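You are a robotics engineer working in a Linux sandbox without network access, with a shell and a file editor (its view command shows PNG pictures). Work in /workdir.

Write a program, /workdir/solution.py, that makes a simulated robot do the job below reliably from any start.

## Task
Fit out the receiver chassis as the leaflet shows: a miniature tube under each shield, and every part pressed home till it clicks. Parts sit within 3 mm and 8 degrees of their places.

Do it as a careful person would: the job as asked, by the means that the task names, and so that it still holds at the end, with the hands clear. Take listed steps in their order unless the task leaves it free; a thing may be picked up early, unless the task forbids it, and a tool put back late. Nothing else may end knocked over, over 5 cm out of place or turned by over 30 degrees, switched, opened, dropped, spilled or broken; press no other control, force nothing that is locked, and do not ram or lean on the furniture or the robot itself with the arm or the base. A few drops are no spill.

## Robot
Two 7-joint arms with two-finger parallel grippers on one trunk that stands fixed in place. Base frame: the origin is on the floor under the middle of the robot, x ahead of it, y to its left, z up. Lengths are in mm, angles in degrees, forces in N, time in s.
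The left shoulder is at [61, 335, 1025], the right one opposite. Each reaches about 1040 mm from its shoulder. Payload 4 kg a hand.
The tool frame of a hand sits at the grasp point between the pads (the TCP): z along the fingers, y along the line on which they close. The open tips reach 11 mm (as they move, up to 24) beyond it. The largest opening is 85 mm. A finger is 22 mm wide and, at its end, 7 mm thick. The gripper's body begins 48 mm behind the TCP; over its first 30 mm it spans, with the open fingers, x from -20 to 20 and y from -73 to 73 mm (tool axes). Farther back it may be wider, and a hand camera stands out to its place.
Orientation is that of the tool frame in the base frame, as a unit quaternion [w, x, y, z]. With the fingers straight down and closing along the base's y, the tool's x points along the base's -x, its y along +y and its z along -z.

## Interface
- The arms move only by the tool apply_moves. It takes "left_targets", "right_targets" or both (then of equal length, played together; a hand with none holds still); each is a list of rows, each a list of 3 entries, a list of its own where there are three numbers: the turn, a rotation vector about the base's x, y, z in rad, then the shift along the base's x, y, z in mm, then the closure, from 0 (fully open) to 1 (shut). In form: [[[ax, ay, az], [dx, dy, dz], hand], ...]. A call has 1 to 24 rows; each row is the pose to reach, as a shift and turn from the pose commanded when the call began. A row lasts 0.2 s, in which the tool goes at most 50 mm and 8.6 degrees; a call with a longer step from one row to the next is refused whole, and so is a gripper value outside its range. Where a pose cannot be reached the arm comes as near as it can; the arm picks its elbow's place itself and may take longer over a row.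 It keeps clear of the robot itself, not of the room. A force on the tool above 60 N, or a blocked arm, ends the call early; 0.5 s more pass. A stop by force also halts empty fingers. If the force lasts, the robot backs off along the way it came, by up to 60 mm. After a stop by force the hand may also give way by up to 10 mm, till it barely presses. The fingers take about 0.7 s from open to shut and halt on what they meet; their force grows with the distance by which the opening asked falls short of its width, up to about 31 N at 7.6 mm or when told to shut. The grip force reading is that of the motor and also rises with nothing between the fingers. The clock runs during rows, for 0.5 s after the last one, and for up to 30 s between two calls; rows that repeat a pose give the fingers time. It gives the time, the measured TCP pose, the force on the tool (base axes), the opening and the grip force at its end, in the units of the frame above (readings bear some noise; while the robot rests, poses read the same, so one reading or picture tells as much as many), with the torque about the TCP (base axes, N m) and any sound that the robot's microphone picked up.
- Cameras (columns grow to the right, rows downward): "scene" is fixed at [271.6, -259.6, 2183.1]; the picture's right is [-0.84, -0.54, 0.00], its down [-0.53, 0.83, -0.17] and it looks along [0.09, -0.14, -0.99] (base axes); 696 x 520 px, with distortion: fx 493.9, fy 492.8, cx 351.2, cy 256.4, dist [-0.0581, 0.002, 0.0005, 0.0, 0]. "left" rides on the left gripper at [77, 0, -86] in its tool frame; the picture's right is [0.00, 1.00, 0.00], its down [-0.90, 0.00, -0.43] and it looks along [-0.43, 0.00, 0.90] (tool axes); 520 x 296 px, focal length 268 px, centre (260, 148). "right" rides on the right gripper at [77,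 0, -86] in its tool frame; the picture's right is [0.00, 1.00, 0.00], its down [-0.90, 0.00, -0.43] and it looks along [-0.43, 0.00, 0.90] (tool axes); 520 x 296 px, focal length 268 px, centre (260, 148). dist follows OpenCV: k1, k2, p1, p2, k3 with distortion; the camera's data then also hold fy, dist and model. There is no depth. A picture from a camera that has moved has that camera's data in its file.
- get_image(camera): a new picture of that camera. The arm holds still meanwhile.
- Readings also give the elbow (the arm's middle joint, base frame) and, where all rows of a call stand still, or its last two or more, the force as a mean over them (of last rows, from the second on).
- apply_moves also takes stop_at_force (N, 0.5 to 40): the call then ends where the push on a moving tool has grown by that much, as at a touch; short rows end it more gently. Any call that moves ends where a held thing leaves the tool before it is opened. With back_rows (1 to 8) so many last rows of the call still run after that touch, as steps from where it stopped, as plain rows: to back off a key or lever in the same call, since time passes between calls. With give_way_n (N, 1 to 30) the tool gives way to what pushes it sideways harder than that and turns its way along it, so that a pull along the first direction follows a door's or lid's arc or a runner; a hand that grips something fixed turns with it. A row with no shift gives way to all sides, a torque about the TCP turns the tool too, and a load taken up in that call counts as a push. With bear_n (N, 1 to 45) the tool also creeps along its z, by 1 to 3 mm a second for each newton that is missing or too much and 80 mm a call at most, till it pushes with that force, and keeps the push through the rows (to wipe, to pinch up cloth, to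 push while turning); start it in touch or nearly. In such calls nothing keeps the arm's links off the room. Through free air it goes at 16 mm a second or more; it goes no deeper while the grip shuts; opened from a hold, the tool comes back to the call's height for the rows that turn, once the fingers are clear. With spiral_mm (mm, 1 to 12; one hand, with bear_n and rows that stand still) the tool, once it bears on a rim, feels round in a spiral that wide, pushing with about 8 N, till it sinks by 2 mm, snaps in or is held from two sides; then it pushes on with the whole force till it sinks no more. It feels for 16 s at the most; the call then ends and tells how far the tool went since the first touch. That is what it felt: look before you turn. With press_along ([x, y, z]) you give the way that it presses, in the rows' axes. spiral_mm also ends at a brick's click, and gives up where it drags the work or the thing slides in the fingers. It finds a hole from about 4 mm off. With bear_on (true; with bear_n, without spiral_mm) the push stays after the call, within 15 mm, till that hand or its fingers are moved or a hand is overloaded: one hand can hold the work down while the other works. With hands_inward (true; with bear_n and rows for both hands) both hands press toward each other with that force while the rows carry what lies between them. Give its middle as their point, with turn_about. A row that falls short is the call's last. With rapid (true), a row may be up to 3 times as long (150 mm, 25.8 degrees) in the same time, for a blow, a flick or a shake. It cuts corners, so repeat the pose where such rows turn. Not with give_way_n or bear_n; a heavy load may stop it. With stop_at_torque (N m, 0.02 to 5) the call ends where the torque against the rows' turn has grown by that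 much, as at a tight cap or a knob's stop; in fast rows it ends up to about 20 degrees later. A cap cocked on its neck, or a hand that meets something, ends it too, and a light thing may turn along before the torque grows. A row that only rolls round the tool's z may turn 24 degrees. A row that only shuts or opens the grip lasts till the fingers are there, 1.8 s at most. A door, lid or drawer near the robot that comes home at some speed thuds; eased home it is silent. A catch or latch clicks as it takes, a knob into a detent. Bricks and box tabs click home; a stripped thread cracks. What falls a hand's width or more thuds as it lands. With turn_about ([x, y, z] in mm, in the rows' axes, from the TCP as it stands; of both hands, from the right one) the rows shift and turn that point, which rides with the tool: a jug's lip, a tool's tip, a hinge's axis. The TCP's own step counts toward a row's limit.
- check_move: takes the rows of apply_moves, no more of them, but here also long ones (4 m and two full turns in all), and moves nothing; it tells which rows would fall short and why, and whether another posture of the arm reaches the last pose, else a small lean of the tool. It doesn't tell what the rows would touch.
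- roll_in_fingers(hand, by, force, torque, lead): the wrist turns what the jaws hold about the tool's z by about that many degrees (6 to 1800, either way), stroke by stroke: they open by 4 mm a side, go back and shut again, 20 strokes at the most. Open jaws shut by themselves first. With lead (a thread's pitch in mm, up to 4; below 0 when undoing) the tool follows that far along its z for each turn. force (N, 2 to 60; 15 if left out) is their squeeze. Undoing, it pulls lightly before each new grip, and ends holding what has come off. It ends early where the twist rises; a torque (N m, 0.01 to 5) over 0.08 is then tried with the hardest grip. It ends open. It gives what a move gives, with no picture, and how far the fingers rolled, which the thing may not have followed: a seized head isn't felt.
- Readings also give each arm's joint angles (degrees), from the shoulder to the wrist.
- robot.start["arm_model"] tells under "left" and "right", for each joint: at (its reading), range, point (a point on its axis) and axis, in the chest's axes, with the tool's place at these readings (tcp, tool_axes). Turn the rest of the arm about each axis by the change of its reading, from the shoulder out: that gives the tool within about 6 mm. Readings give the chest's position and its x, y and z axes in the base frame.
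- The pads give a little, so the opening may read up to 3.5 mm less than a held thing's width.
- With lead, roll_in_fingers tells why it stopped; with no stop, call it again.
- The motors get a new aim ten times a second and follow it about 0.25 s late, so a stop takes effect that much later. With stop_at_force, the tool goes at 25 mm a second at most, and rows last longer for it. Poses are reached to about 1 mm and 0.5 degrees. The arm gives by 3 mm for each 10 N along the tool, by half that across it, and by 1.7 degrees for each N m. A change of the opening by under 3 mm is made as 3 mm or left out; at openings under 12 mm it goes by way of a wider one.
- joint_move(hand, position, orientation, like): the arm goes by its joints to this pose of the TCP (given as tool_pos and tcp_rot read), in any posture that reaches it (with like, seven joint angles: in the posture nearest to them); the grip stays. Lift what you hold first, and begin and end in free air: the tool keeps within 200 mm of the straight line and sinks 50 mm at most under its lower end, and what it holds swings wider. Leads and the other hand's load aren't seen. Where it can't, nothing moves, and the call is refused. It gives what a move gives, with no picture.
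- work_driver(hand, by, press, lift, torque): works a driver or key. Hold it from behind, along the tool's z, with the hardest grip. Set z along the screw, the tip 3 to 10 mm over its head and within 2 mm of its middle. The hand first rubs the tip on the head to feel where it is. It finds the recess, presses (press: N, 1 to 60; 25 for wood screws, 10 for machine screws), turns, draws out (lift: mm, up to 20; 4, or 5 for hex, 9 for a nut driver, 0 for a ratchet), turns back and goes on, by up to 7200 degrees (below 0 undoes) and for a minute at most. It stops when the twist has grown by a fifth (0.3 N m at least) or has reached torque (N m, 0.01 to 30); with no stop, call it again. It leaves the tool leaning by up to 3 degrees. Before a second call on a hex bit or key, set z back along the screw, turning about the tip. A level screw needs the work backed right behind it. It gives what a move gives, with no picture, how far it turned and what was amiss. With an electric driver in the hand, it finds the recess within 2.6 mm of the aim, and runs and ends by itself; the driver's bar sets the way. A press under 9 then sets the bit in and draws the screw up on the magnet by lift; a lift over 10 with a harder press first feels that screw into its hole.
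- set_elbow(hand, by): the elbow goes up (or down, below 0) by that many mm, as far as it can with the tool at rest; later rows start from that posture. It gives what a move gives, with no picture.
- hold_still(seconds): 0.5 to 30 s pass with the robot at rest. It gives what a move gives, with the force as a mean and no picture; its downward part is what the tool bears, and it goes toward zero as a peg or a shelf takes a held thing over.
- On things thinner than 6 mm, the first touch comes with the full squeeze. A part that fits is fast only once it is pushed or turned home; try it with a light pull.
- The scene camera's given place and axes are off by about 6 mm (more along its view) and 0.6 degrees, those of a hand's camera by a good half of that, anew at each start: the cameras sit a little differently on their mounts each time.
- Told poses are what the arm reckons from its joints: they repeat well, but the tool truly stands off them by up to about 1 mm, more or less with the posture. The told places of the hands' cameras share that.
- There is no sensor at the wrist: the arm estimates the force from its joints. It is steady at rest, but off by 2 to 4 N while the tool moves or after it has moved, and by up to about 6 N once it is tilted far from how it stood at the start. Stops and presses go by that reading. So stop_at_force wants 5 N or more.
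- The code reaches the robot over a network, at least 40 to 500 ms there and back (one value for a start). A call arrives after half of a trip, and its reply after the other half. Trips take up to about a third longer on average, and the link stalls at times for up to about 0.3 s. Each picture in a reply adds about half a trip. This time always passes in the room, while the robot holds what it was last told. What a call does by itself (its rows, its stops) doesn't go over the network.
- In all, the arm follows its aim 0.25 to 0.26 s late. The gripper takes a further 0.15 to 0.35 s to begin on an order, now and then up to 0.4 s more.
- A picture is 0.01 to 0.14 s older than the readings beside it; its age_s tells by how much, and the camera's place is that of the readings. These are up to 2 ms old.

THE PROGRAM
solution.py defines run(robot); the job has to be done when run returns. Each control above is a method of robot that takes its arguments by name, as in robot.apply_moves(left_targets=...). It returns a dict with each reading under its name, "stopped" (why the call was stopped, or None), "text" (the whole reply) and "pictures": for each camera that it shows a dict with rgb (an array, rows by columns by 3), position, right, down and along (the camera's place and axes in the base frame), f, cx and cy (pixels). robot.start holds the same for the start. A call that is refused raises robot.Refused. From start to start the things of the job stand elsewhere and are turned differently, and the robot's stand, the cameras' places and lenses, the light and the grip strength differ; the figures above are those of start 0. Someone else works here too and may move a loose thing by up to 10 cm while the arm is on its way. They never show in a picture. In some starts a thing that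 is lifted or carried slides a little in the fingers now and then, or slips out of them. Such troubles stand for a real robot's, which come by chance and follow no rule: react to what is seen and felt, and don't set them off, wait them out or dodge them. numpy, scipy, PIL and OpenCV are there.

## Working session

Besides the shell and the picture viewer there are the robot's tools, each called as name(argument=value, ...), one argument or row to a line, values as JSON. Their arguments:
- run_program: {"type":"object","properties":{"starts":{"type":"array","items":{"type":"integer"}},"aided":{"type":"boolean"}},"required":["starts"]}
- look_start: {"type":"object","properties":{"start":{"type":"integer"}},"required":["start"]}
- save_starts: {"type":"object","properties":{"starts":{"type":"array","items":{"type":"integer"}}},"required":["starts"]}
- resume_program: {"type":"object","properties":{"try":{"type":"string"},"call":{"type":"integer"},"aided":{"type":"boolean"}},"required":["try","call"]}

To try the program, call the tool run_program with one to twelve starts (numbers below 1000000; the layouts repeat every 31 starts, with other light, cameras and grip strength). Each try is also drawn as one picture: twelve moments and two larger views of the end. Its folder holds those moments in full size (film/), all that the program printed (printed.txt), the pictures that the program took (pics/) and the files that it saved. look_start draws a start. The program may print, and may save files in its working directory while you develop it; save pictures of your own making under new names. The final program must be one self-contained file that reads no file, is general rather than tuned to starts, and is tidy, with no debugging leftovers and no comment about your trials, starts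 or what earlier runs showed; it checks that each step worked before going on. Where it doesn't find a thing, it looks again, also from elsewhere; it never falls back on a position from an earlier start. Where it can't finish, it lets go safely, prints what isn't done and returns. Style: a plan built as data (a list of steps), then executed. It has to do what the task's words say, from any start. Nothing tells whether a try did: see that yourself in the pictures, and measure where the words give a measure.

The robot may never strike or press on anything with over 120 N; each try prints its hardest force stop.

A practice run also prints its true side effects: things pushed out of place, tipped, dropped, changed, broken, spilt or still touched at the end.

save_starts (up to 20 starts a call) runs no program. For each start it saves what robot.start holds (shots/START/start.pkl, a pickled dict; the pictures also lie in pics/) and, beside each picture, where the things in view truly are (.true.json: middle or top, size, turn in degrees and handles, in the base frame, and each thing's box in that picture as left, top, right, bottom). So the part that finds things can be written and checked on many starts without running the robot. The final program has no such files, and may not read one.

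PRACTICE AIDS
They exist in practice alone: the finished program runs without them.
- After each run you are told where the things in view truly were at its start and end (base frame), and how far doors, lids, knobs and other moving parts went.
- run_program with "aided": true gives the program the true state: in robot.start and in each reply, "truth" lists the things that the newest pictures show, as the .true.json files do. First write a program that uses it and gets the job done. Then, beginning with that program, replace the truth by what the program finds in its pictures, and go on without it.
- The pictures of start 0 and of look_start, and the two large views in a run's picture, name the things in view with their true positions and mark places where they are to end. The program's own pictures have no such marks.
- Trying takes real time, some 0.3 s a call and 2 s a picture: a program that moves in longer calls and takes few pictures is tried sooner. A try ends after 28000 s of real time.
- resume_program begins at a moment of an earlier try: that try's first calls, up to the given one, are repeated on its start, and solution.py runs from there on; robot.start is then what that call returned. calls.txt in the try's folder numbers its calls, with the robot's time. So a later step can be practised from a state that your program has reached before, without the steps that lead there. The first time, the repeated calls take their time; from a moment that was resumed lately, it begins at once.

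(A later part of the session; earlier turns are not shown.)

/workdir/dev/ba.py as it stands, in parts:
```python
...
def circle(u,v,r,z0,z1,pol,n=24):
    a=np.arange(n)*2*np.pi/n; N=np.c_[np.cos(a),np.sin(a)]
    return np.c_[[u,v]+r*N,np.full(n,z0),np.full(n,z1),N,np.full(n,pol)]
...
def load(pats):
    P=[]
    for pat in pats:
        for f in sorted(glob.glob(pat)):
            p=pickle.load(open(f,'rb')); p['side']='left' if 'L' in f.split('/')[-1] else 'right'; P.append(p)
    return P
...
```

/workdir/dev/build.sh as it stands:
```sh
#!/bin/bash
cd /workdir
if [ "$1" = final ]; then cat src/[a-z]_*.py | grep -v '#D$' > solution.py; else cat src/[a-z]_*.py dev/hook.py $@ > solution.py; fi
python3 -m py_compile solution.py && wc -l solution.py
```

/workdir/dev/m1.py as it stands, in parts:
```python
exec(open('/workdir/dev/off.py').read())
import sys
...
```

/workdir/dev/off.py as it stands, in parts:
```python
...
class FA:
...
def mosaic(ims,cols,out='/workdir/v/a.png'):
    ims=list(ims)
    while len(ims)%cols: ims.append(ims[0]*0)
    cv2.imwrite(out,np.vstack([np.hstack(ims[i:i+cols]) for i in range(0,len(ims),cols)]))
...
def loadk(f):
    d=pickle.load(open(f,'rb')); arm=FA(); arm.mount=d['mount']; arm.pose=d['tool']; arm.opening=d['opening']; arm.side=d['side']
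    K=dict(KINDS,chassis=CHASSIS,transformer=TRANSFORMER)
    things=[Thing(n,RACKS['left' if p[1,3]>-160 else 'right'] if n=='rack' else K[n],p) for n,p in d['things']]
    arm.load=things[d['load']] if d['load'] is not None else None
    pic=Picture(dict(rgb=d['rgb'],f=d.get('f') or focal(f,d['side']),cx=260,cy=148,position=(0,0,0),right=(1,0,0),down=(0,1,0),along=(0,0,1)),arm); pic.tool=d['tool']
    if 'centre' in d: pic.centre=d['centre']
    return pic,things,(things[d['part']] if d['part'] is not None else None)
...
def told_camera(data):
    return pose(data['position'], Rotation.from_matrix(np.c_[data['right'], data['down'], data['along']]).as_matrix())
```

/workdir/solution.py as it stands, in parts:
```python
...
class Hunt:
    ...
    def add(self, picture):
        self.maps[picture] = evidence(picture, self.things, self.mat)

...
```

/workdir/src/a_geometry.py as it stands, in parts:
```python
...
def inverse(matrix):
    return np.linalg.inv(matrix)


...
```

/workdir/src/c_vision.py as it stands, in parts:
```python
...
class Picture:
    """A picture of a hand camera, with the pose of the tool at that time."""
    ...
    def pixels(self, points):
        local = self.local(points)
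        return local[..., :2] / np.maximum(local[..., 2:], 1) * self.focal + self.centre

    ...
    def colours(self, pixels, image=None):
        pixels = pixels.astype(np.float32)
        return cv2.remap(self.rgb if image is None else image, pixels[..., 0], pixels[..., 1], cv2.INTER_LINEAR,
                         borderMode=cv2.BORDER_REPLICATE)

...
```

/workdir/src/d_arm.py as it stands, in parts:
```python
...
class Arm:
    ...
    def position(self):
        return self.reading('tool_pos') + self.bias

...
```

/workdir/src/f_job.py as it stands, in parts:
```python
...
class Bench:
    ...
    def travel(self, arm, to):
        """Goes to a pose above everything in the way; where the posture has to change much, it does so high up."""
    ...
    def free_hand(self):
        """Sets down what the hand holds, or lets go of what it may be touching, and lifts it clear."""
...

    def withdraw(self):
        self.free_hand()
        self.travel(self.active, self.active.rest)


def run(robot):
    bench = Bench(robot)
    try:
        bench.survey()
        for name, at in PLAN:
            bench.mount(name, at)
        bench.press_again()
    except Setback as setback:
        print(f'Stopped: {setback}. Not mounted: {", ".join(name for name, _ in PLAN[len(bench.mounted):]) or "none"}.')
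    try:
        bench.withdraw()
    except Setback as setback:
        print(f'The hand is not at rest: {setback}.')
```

```bash
cd /workdir && ls shots | wc -l; ls shots | head -50 | tr '\n' ' '; ls shots/3 shots/3/pics; python3 -c "
import json
j=json.load(open('shots/3/pics/000_scene.true.json'))
print(type(j), (j.keys() if isinstance(j,dict) else len(j)))
print(json.dumps(j)[:1500])"; ls v | head -50
```

```text
31
0 1 10 11 12 13 14 15 16 17 18 19 2 20 21 22 23 24 25 26 27 28 29 3 30 4 5 6 7 8 9 shots/3:
pics
start.pkl

shots/3/pics:
000_left.json
000_left.png
000_left.true.json
000_right.json
000_right.png
000_right.true.json
000_scene.json
000_scene.png
000_scene.true.json
<class 'dict'> dict_keys(['time_s', 'things'])
{"time_s": 0.0, "things": [{"name": "filter capacitor", "centre": [771.0, -397.0, 784.0], "size": [34.0, 34.0, 82.0], "yaw": -71.0, "tilt": 0, "foot_top_z": [743.0, 825.0], "box": [278, 154, 291, 175]}, {"name": "tall glass tube", "centre": [758.0, 125.0, 793.0], "size": [34.0, 34.0, 100.0], "yaw": -86.0, "tilt": 0, "foot_top_z": [743.0, 843.0], "box": [111, 169, 132, 190]}, {"name": "short glass tube", "centre": [788.0, -444.0, 782.0], "size": [31.0, 31.0, 78.0], "yaw": -71.0, "tilt": 0, "foot_top_z": [743.0, 821.0], "box": [294, 151, 305, 169]}, {"name": "black metal tube", "centre": [761.0, 75.0, 776.0], "size": [31.0, 31.0, 66.0], "yaw": -86.0, "tilt": 0, "foot_top_z": [743.0, 809.0], "box": [132, 173, 147, 188]}, {"name": "red metal tube", "centre": [710.0, 71.0, 776.0], "size": [31.0, 31.0, 66.0], "yaw": -86.0, "tilt": 0, "foot_top_z": [743.0, 809.0], "box": [132, 187, 147, 202]}, {"name": "miniature tube", "centre": [602.0, 114.0, 775.0], "size": [18.0, 18.0, 54.0], "yaw": -86.0, "tilt": 0, "foot_top_z": [748.0, 802.0], "box": [118, 222,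 129, 232]}, {"name": "tube shield", "centre": [606.0, 64.0, 783.0], "size": [26.0, 25.0, 56.0], "yaw": -86.0, "tilt": 0, "foot_top_z": [755.0, 811.0], "box": [131, 215, 146, 231]}, {"name": "miniature tube", "centre": [658.0, 68.0, 775.0], "size": [18.0, 18.0, 54.0], "yaw": -86.0, "tilt": 0, "foot_top_z": [748.0, 802.0], "box": [134, 204, 144, 215]}, {"name": "tube shield", "centre": [654.0, 118.0, 783.0], "size": [26.0, 25.0, 56.0], "
a.png
b.png
m0.png
m1.png
```

View /workdir/runs/022_start78/film.png

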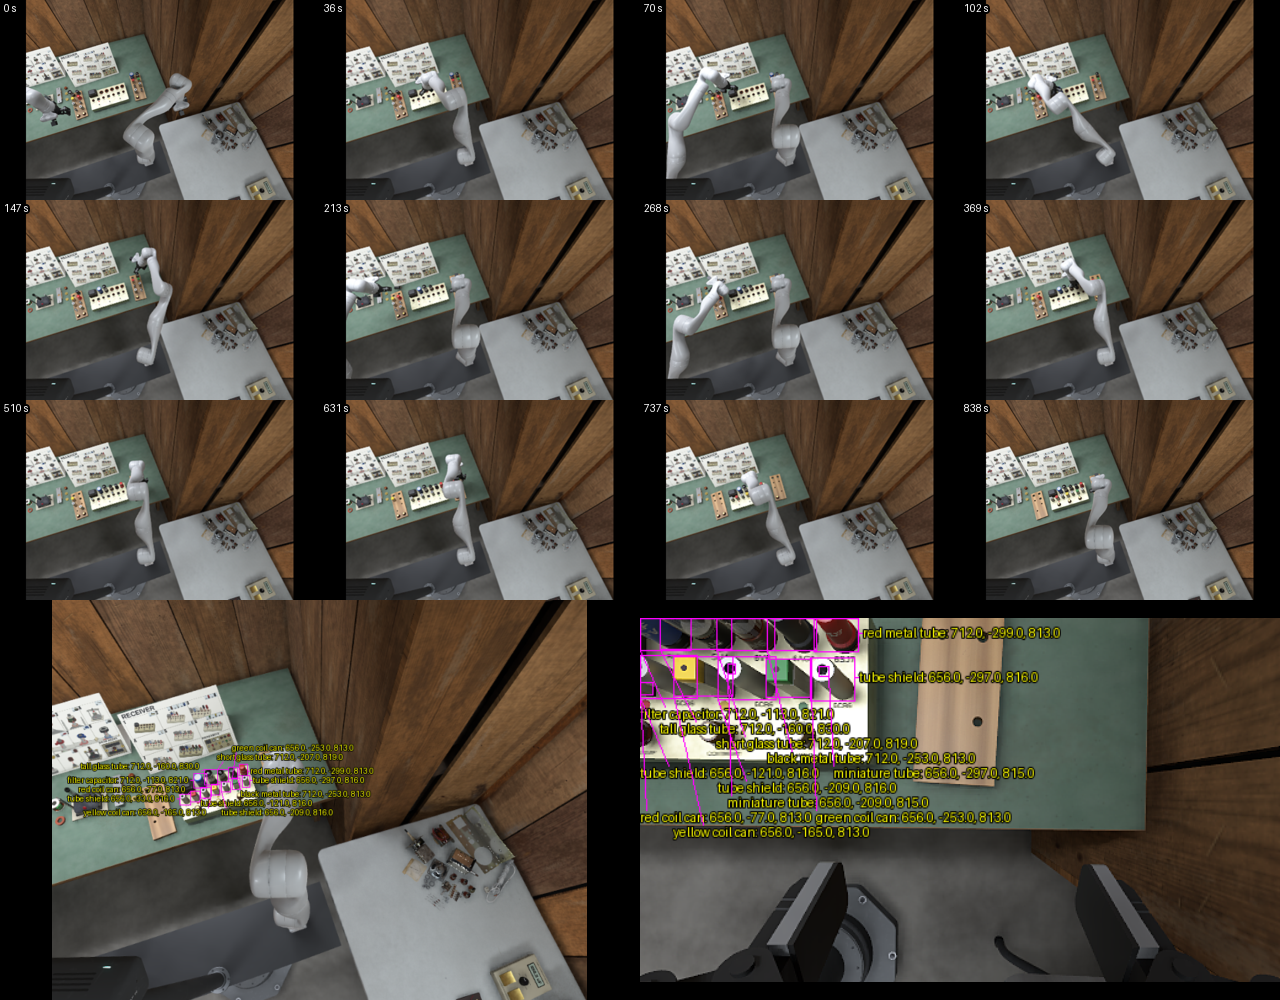

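```bash
cd /workdir && cat > dev/m2.py <<'EOF'
exec(open('/workdir/dev/off.py').read())
seen={}
for d in sorted(glob.glob('runs/0[12]*_start*')):
    n=int(d.split('start')[1])%31
    fs=sorted(glob.glob(d+'/pics/*right.json'))
    if len(fs)>20 and int(d[5:8]) in (12,15,17,20,21,22): seen[n]=fs[3]
print(sorted(seen))
ims=[]
for n in sorted(seen):
    f=seen[n]; j=json.load(open(f)); arm=FA(); arm.pose=told_camera(j)@inverse(arm.m0); arm.opening=85.
    p=Picture(dict(j,rgb=cv2.imread(f[:-4]+'png')),arm)
    x,y=np.meshgrid(np.arange(750,600,-0.9),np.arange(0,-330,-0.9),indexing='ij')
    im=np.uint8(p.colours(p.pixels(np.dstack([x,y,np.full_like(x,788)]))))
    cv2.putText(im,str(n),(4,16),0,.6,(0,0,255),2); ims.append(im)
mosaic(ims,4)
EOF
export OMP_NUM_THREADS=1; python3 dev/m2.py
```

```text
[0, 1, 2, 3, 4, 5, 6, 7, 8, 9, 10, 11, 12, 13, 14, 15, 16, 17, 18, 19, 20, 21, 22, 23, 24, 25, 26, 27, 28, 29, 30]
```

View /workdir/v/a.png

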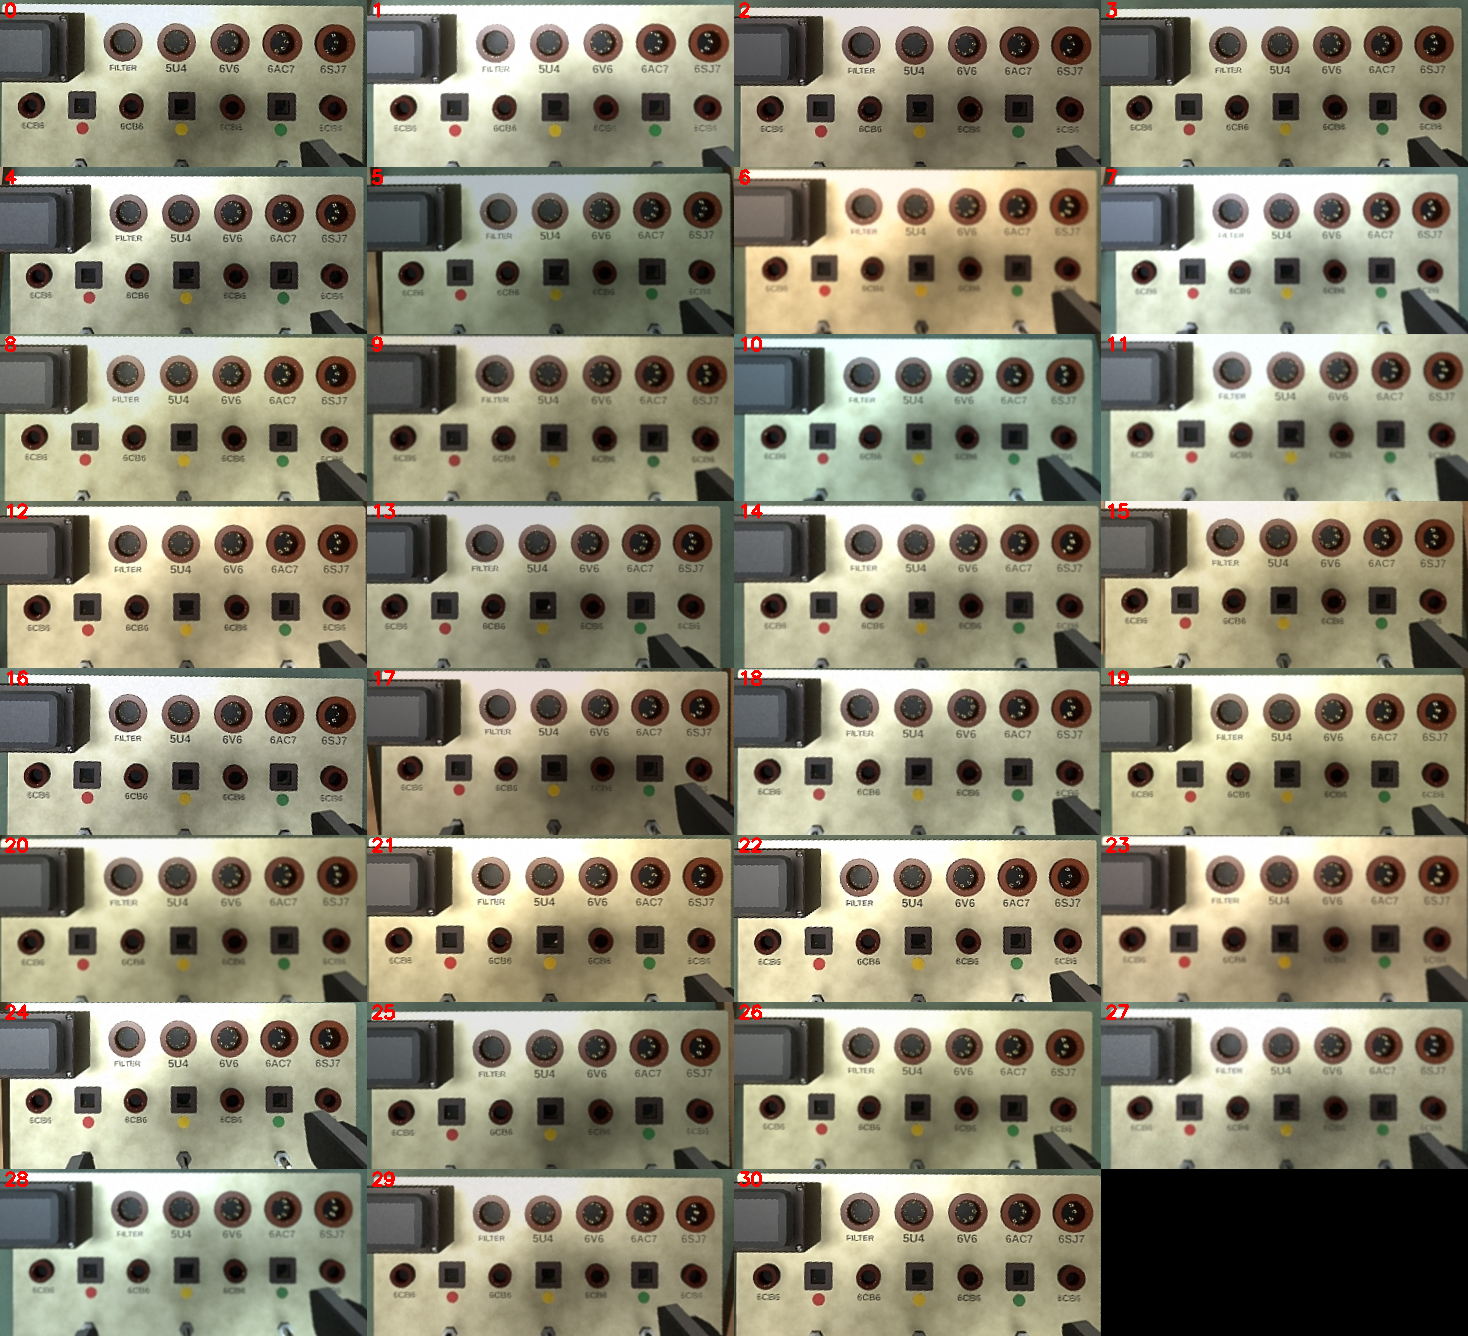

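```bash
cd /workdir && ls runs | head -12; ls runs/001_start0 runs/001_start0/pics 2>/dev/null | head -60; ls pics | head
```

```text
002_start1
004_start0
005_start0
006_start0
007_start0
008_start0
009_start32
009_start33
009_start34
009_start35
009_start36
009_start37
```

```bash
cd /workdir && ls runs/002_start1 runs/002_start1/pics; python3 - <<'EOF'
import json,glob
for f in sorted(glob.glob('/workdir/runs/00[24]_*/pics/*t.json')):
    j=json.load(open(f)); print(f[14:],j['position'],j['along'])
EOF
```

```text
runs/002_start1:
pics

runs/002_start1/pics:
000_left.json
000_left.png
000_right.json
000_right.png
000_scene.json
000_scene.png
002_start1/pics/000_left.json [451.5, 127.9, 1092.9] [0.4332, -0.0024, -0.9014]
002_start1/pics/000_right.json [397.9, -265.2, 1130.8] [0.4309, -0.001, -0.9024]
004_start0/pics/000_left.json [358.3, 151.7, 1137.9] [0.4308, -0.0019, -0.9024]
004_start0/pics/000_right.json [195.2, -604.8, 1105.3] [0.4296, -0.0008, -0.903]
004_start0/pics/004_right.json [584.8, -129.8, 1084.5] [0.4293, -0.0034, -0.9032]
004_start0/pics/006_right.json [575.2, -130.4, 1044.4] [0.7707, -0.0002, -0.6373]
004_start0/pics/008_right.json [695.0, -129.0, 1005.3] [0.771, -0.0017, -0.6368]
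004_start0/pics/011_right.json [705.0, -110.7, 1010.9] [0.7728, 0.0075, -0.6347]
004_start0/pics/013_right.json [705.1, -260.1, 1010.7] [0.7733, 0.0059, -0.6341]
004_start0/pics/015_right.json [675.9, -261.5, 920.4] [0.7733, 0.0062, -0.6341]
004_start0/pics/018_right.json [675.5, -111.2, 920.2] [0.7726, 0.0042, -0.6348]
004_start0/pics/020_right.json [583.9, -190.9, 1010.1] [0.4344, 0.004, -0.9007]
004_start0/pics/022_right.json [584.1, -120.7, 941.3] [0.4349, 0.0049, -0.9005]
004_start0/pics/025_right.json [583.8, -262.4, 941.5] [0.4348, 0.0073, -0.9005]
004_start0/pics/027_right.json [584.5, -472.0, 961.7] [0.4345, 0.0066, -0.9007]
004_start0/pics/029_left.json [623.9, 110.2, 984.3] [0.4285, -0.0016, -0.9036]
```

```bash
cd /workdir && python3 - <<'EOF'
import cv2,numpy as np
a=[cv2.resize(cv2.imread('runs/004_start0/pics/%s_right.png'%n),None,fx=2.5,fy=2.5,interpolation=cv2.INTER_CUBIC) for n in ('011','013')]
cv2.imwrite('v/a.png',np.vstack(a))
EOF
```

```text
(no output)
```

View /workdir/v/a.png

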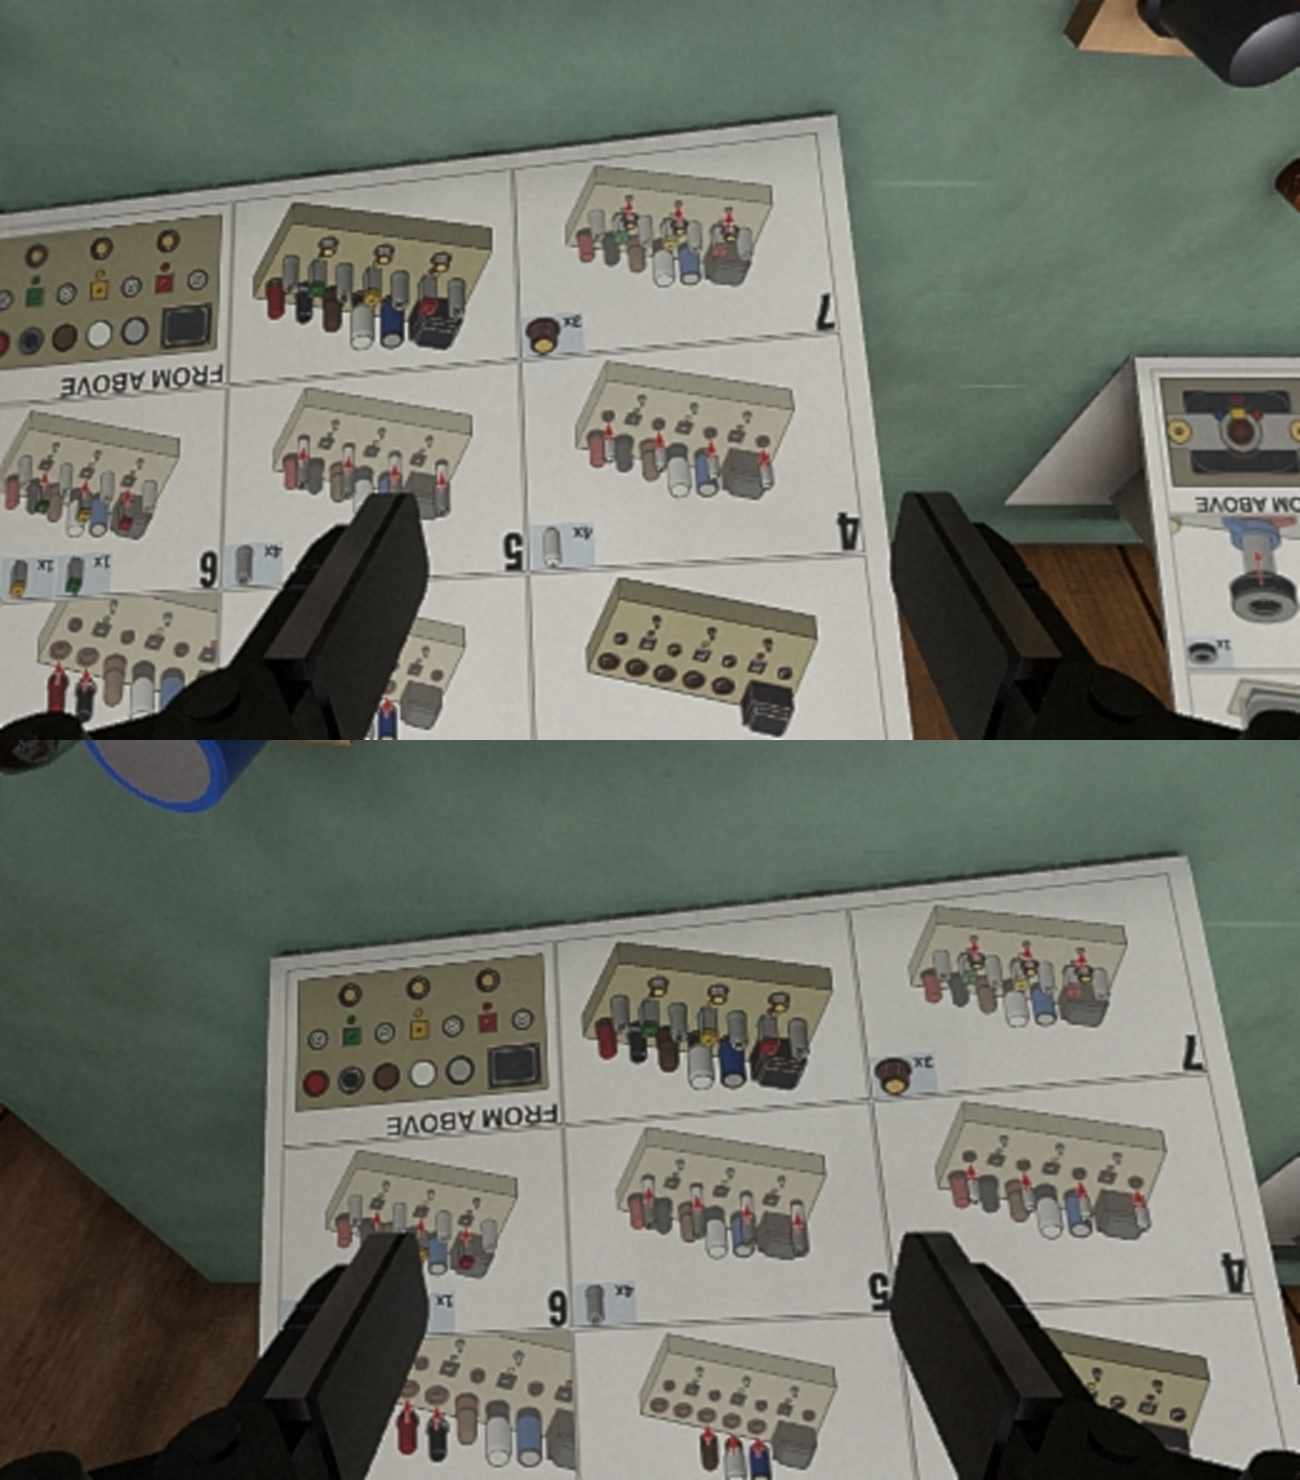

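```bash
cd /workdir && cat > dev/m3.py <<'EOF'
exec(open('/workdir/dev/off.py').read())
ims=[]
for f in sorted(glob.glob('runs/022_start87/k*look*.pkl')):
    pic,things,part=loadk(f)
    if part.position[1]<-300:
        im=np.uint8(pic.rgb[:,:,::-1]).copy(); cv2.putText(im,os.path.basename(f)[:-4],(4,16),0,.55,(0,0,255),2)
        for q in ((544.9,-377.4,765),(616.5,-409.1,775)):
            cv2.circle(im,tuple(np.int32(pic.pixels(np.array(q))).tolist()),6,(255,0,255),1)
        ims.append(im)
mosaic(ims,3)
EOF
export OMP_NUM_THREADS=1; python3 dev/m3.py
```

```text
(no output)
```

View /workdir/v/a.png

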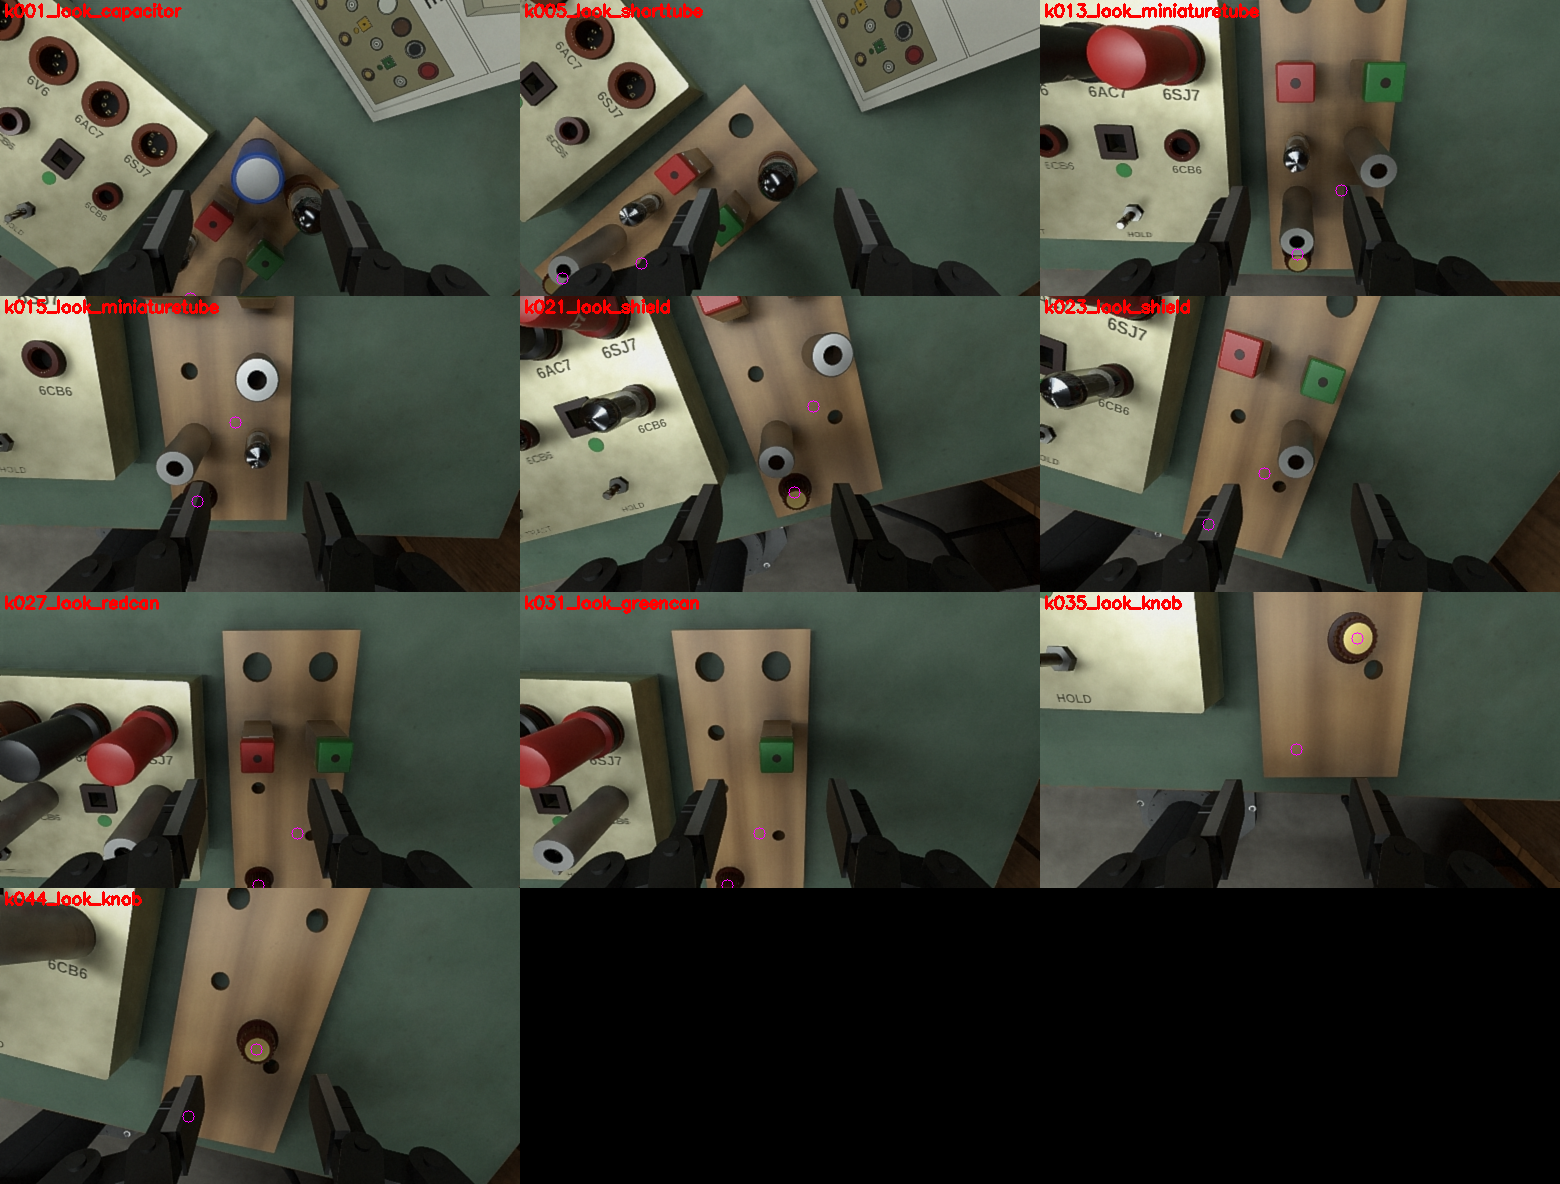

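```bash
cd /workdir && python3 - <<'EOF'
p='src/f_job.py'; s=open(p).read()
s=s.replace('''    def withdraw(self):
        self.free_hand()
        self.travel(self.active, self.active.rest)
''','''    def withdraw(self):
        """Sets down what may still be held and takes the hand away from the work."""
        for _ in range(3):
            with suppress(Setback):
                self.free_hand()
                self.travel(self.active, self.active.rest)
                return
        print(f'The {self.active.side} hand could not be brought to rest.')
''')
s=s.replace('''    try:
        bench.withdraw()
    except Setback as setback:
        print(f'The hand is not at rest: {setback}.')
''','''    bench.withdraw()
''')
open(p,'w').write(s)
EOF
dev/build.sh final; grep -nE "note\(|keep\(|judge\(|log_call|truth|#D|open\(" solution.py; python3 -m pyflakes solution.py 2>&1 | head; awk 'length>140' solution.py | wc -l; awk 'length>125' solution.py | wc -l; grep -n -B3 -A2 "^# -----" solution.py | head -70
python3 - <<'EOF'
import ast,re
src=open('/workdir/solution.py').read(); t=ast.parse(src)
names=set()
for n in ast.walk(t):
    if isinstance(n,(ast.FunctionDef,ast.ClassDef)): names.add(n.name)
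    elif isinstance(n,ast.Name) and isinstance(n.ctx,ast.Store): names.add(n.id)
    elif isinstance(n,ast.alias): names.add(n.asname or n.name)
    elif isinstance(n,ast.Attribute) and isinstance(n.ctx,ast.Store): names.add(n.attr)
print([n for n in names if len(re.findall(r'\b'+n+r'\b',src))<2])
for f in ast.walk(t):
    if isinstance(f,ast.FunctionDef):
        st={n.id for n in ast.walk(f) if isinstance(n,ast.Name) and isinstance(n.ctx,ast.Store)}|{a.arg for a in f.args.args}
        ld={n.id for n in ast.walk(f) if isinstance(n,ast.Name) and isinstance(n.ctx,ast.Load)}
        if st-ld-{'_','self'}: print(f.name,st-ld-{'_','self'})
EOF
```

```text
1269 solution.py
python3.13: No module named pyflakes
1
16
20-    """A move or a check that did not work out."""
21-
22-
23:# ---------------------------------------------------------------- geometry
24-
25-def turn(vector):
--
79-    return np.array([(at[0] + a * half_x, at[1] + b * half_y, z) for z in heights for a in (-1, 1) for b in (-1, 1)], float)
80-
81-
82:# ---------------------------------------------------------------- the kit
83-
84-# A shape is a list of convex pieces, from the bottom up. Each comes with the mix of red, green and blue
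--
265-    return pieces
266-
267-
268:# ---------------------------------------------------------------- seeing
269-
270-class Picture:
--
447-    return level_pose(x[i, j], y[i, j], around[2], yaws[k]), scores[k, i, j]
448-
449-
450:# ---------------------------------------------------------------- finding a part that has gone astray
451-
452-MAT_COLOUR = (4.55, -0.18, -0.1)
--
605-        return sorted(matches, key=lambda match: -match[0])
606-
607-
608:# ---------------------------------------------------------------- the arms
609-
610-class Arm:
--
770-        return shifted(tool, (radius / length(wrist[:2]) - 1) * wrist * (1, 1, 0))
771-
772-
773:# ---------------------------------------------------------------- keeping clear
774-
775-def box_points(x, y, z, spacing):
--
938-        yield Grasp(pose(UP * kind.top - rotation @ (-min(tilt, 6), 0, finger_tip(0)), rotation), (tilt / 12) ** 2 + (yaw / 50) ** 2)
939-
940-
941:# ---------------------------------------------------------------- the job
942-
943-class Bench:
['yaw_of', 'run']
search {'score'}
best_rest {'cost'}
set_down {'stopped'}
press_on_top {'stopped'}
```

```bash
cd /workdir && awk 'length>122 {print FILENAME":"FNR": "$0}' src/*.py | grep -v '#D$'
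```

```text
src/a_geometry.py:79:     return np.array([(at[0] + a * half_x, at[1] + b * half_y, z) for z in heights for a in (-1, 1) for b in (-1, 1)], float)
src/b_kit.py:55:                  ((0, 15.5, 'black'), (6, 15.5, 'black'), (10, 12.8, finish), (53, 12.8, finish), (54, 0, finish)), 25.9, (40, 44))
src/b_kit.py:60:                 ((-8, 5, 'pins'), (0, 6, 'pins'), (0, 11, 'bright'), (40, 11, 'metal'), (52, 11, finish), (52, 0, finish)),
src/b_kit.py:65:     'capacitor': octal([(lathe((0, 17), (8, 17)), DARK), (lathe((8, 17), (69, 17)), BLUER), (lathe((69.5, 14)), MORE_RED)],
src/b_kit.py:79:                            ((-7, 5, 'pins'), (0, 5.5, 'pins'), (34, 6.5, 'glass'), (34, 8.6, 'black'), (40, 7.5, 'black'), (44, 0, 'black')),
src/b_kit.py:88:     'knob': Kind([(lathe((0, 14.7), (2.5, 14.7)), DARK), (lathe((2.5, 12), (19.5, 12)), DARK), (lathe((19.7, 8.1)), LIGHT)],
src/b_kit.py:89:                  ((0, 14.7, 'brown'), (2.5, 14.7, 'brown'), (3, 12, 'brown'), (19.5, 12, 'brown'), (19.7, 8, 'brown'), (19.7, 0, 'brass')),
src/b_kit.py:121:                     + [(lathe((2, KINDS[name].plug), at=at), HIDES) for name, at in zip(names, SLOTS) if KINDS[name].plug])
src/c_vision.py:117:     prior = 1 / np.maximum(np.concatenate([*doubts.values(), (6, 6, 6, 0.6, 0.6, 0.6) if calibrate else np.zeros(6)]), 1e-4) ** 2
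src/c_vision.py:175:             np.add.at(kernel, tuple((np.round(samples[:, :2] @ rotation.T / grain).astype(int) + pad).T), samples[:, 2:] @ rotation.T)
src/c_vision.py:177:                 score += cv2.filter2D(np.float32(slope[..., i]), -1, kernel[..., i], borderType=cv2.BORDER_CONSTANT) / total
src/c_with_colours.py:6:              for tilt, yaws in ((0, (0, 45)), (180, (0,)), (25, range(0, 360, 90)), (90, range(0, 360, 20))) for yaw in yaws]
src/c_with_colours.py:32:     names = np.array(['mat'] + [thing.name if thing and mix in (WOODEN, LIGHT) else '' for thing, _, _, mix in shown])[numbers]
src/c_with_colours.py:33:     grounds = {name: cv2.erode(np.uint8(names == name), np.ones((3, 3), np.uint8), borderValue=0) > 0 for name in GROUND_SPREADS}
src/c_with_colours.py:46:         cells = np.dstack([np.indices(self.SIZE).transpose(1, 2, 0) * self.GRAIN + self.CORNER, np.full(self.SIZE, height)])
src/c_with_colours.py:50:             foreign = cv2.erode(np.uint8(grounds['mat'] & (colours[..., 1] > MAT_COLOUR[1] / 2)), np.ones((5, 5), np.uint8))
src/c_with_colours.py:64:         rays = np.dstack([(pixels - picture.centre) / picture.focal, np.ones(pixels.shape[:2])]) @ picture.camera[:3, :3].T
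src/c_with_colours.py:133:         for shifting, turning, price in (((1, 1, 0), (0, 0, 4), 0), ((1, 1, 1), (0, 0, 4), 0.03), ((1, 1, 1), (4, 4, 4), 0.07)):
src/d_arm.py:71:             stopped = self.send([(turn_vector(row[:3, :3] @ start[:3, :3].T), row[:3, 3] - start[:3, 3]) for row in rows], **options)
src/d_arm.py:92:                 joints[:4] += 3 * np.array([y < WALL_Y + 150, z < self.FREE_AIR, 0, x > 740 and joints[3] < 125]) * (-self.sign, -1, 0, 1)
src/d_arm.py:128:         """The two sets of joint angles that reach a pose with the elbow up; the first has the wrist farther from its stops."""
src/d_arm.py:132:                                                  np.arccos((upper ** 2 + stretch ** 2 - fore ** 2) / (2 * upper * stretch)),
src/e_room.py:19:                       box_points((-56, 88), (-25, 25), (-100, -78), 18), box_points((-56, 45), (-45, 45), (-200, -110), 23),
src/e_room.py:167:         yield Grasp(pose(UP * kind.top - rotation @ (-min(tilt, 6), 0, finger_tip(0)), rotation), (tilt / 12) ** 2 + (yaw / 50) ** 2)
src/f_job.py:132:         views = {arm: [arm.viewing(point, 280, yaw, tilt) for yaw in (0, -30, 30, -60, 60, -90, 90) for tilt in (25, 12, 0, 35, 45)]
src/f_job.py:162:             hints = [thing for score, thing in matches if score > 0.05 and min(length((examined - thing.middle)[:, :2])) > 60]
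src/f_job.py:195:         part = min((part for part in self.loose if part.name == name), key=lambda part: length(part.position - goal.position))
src/f_job.py:203:                     grasp = part.stands and best_grasp(self.arms, upright_grasps(part.kind), (part.pose, goal.pose), self.relief(part))
src/f_job.py:327:         """Where a part was heard to pop out of its catch, presses the mounted parts in turn until it has clicked again."""
```

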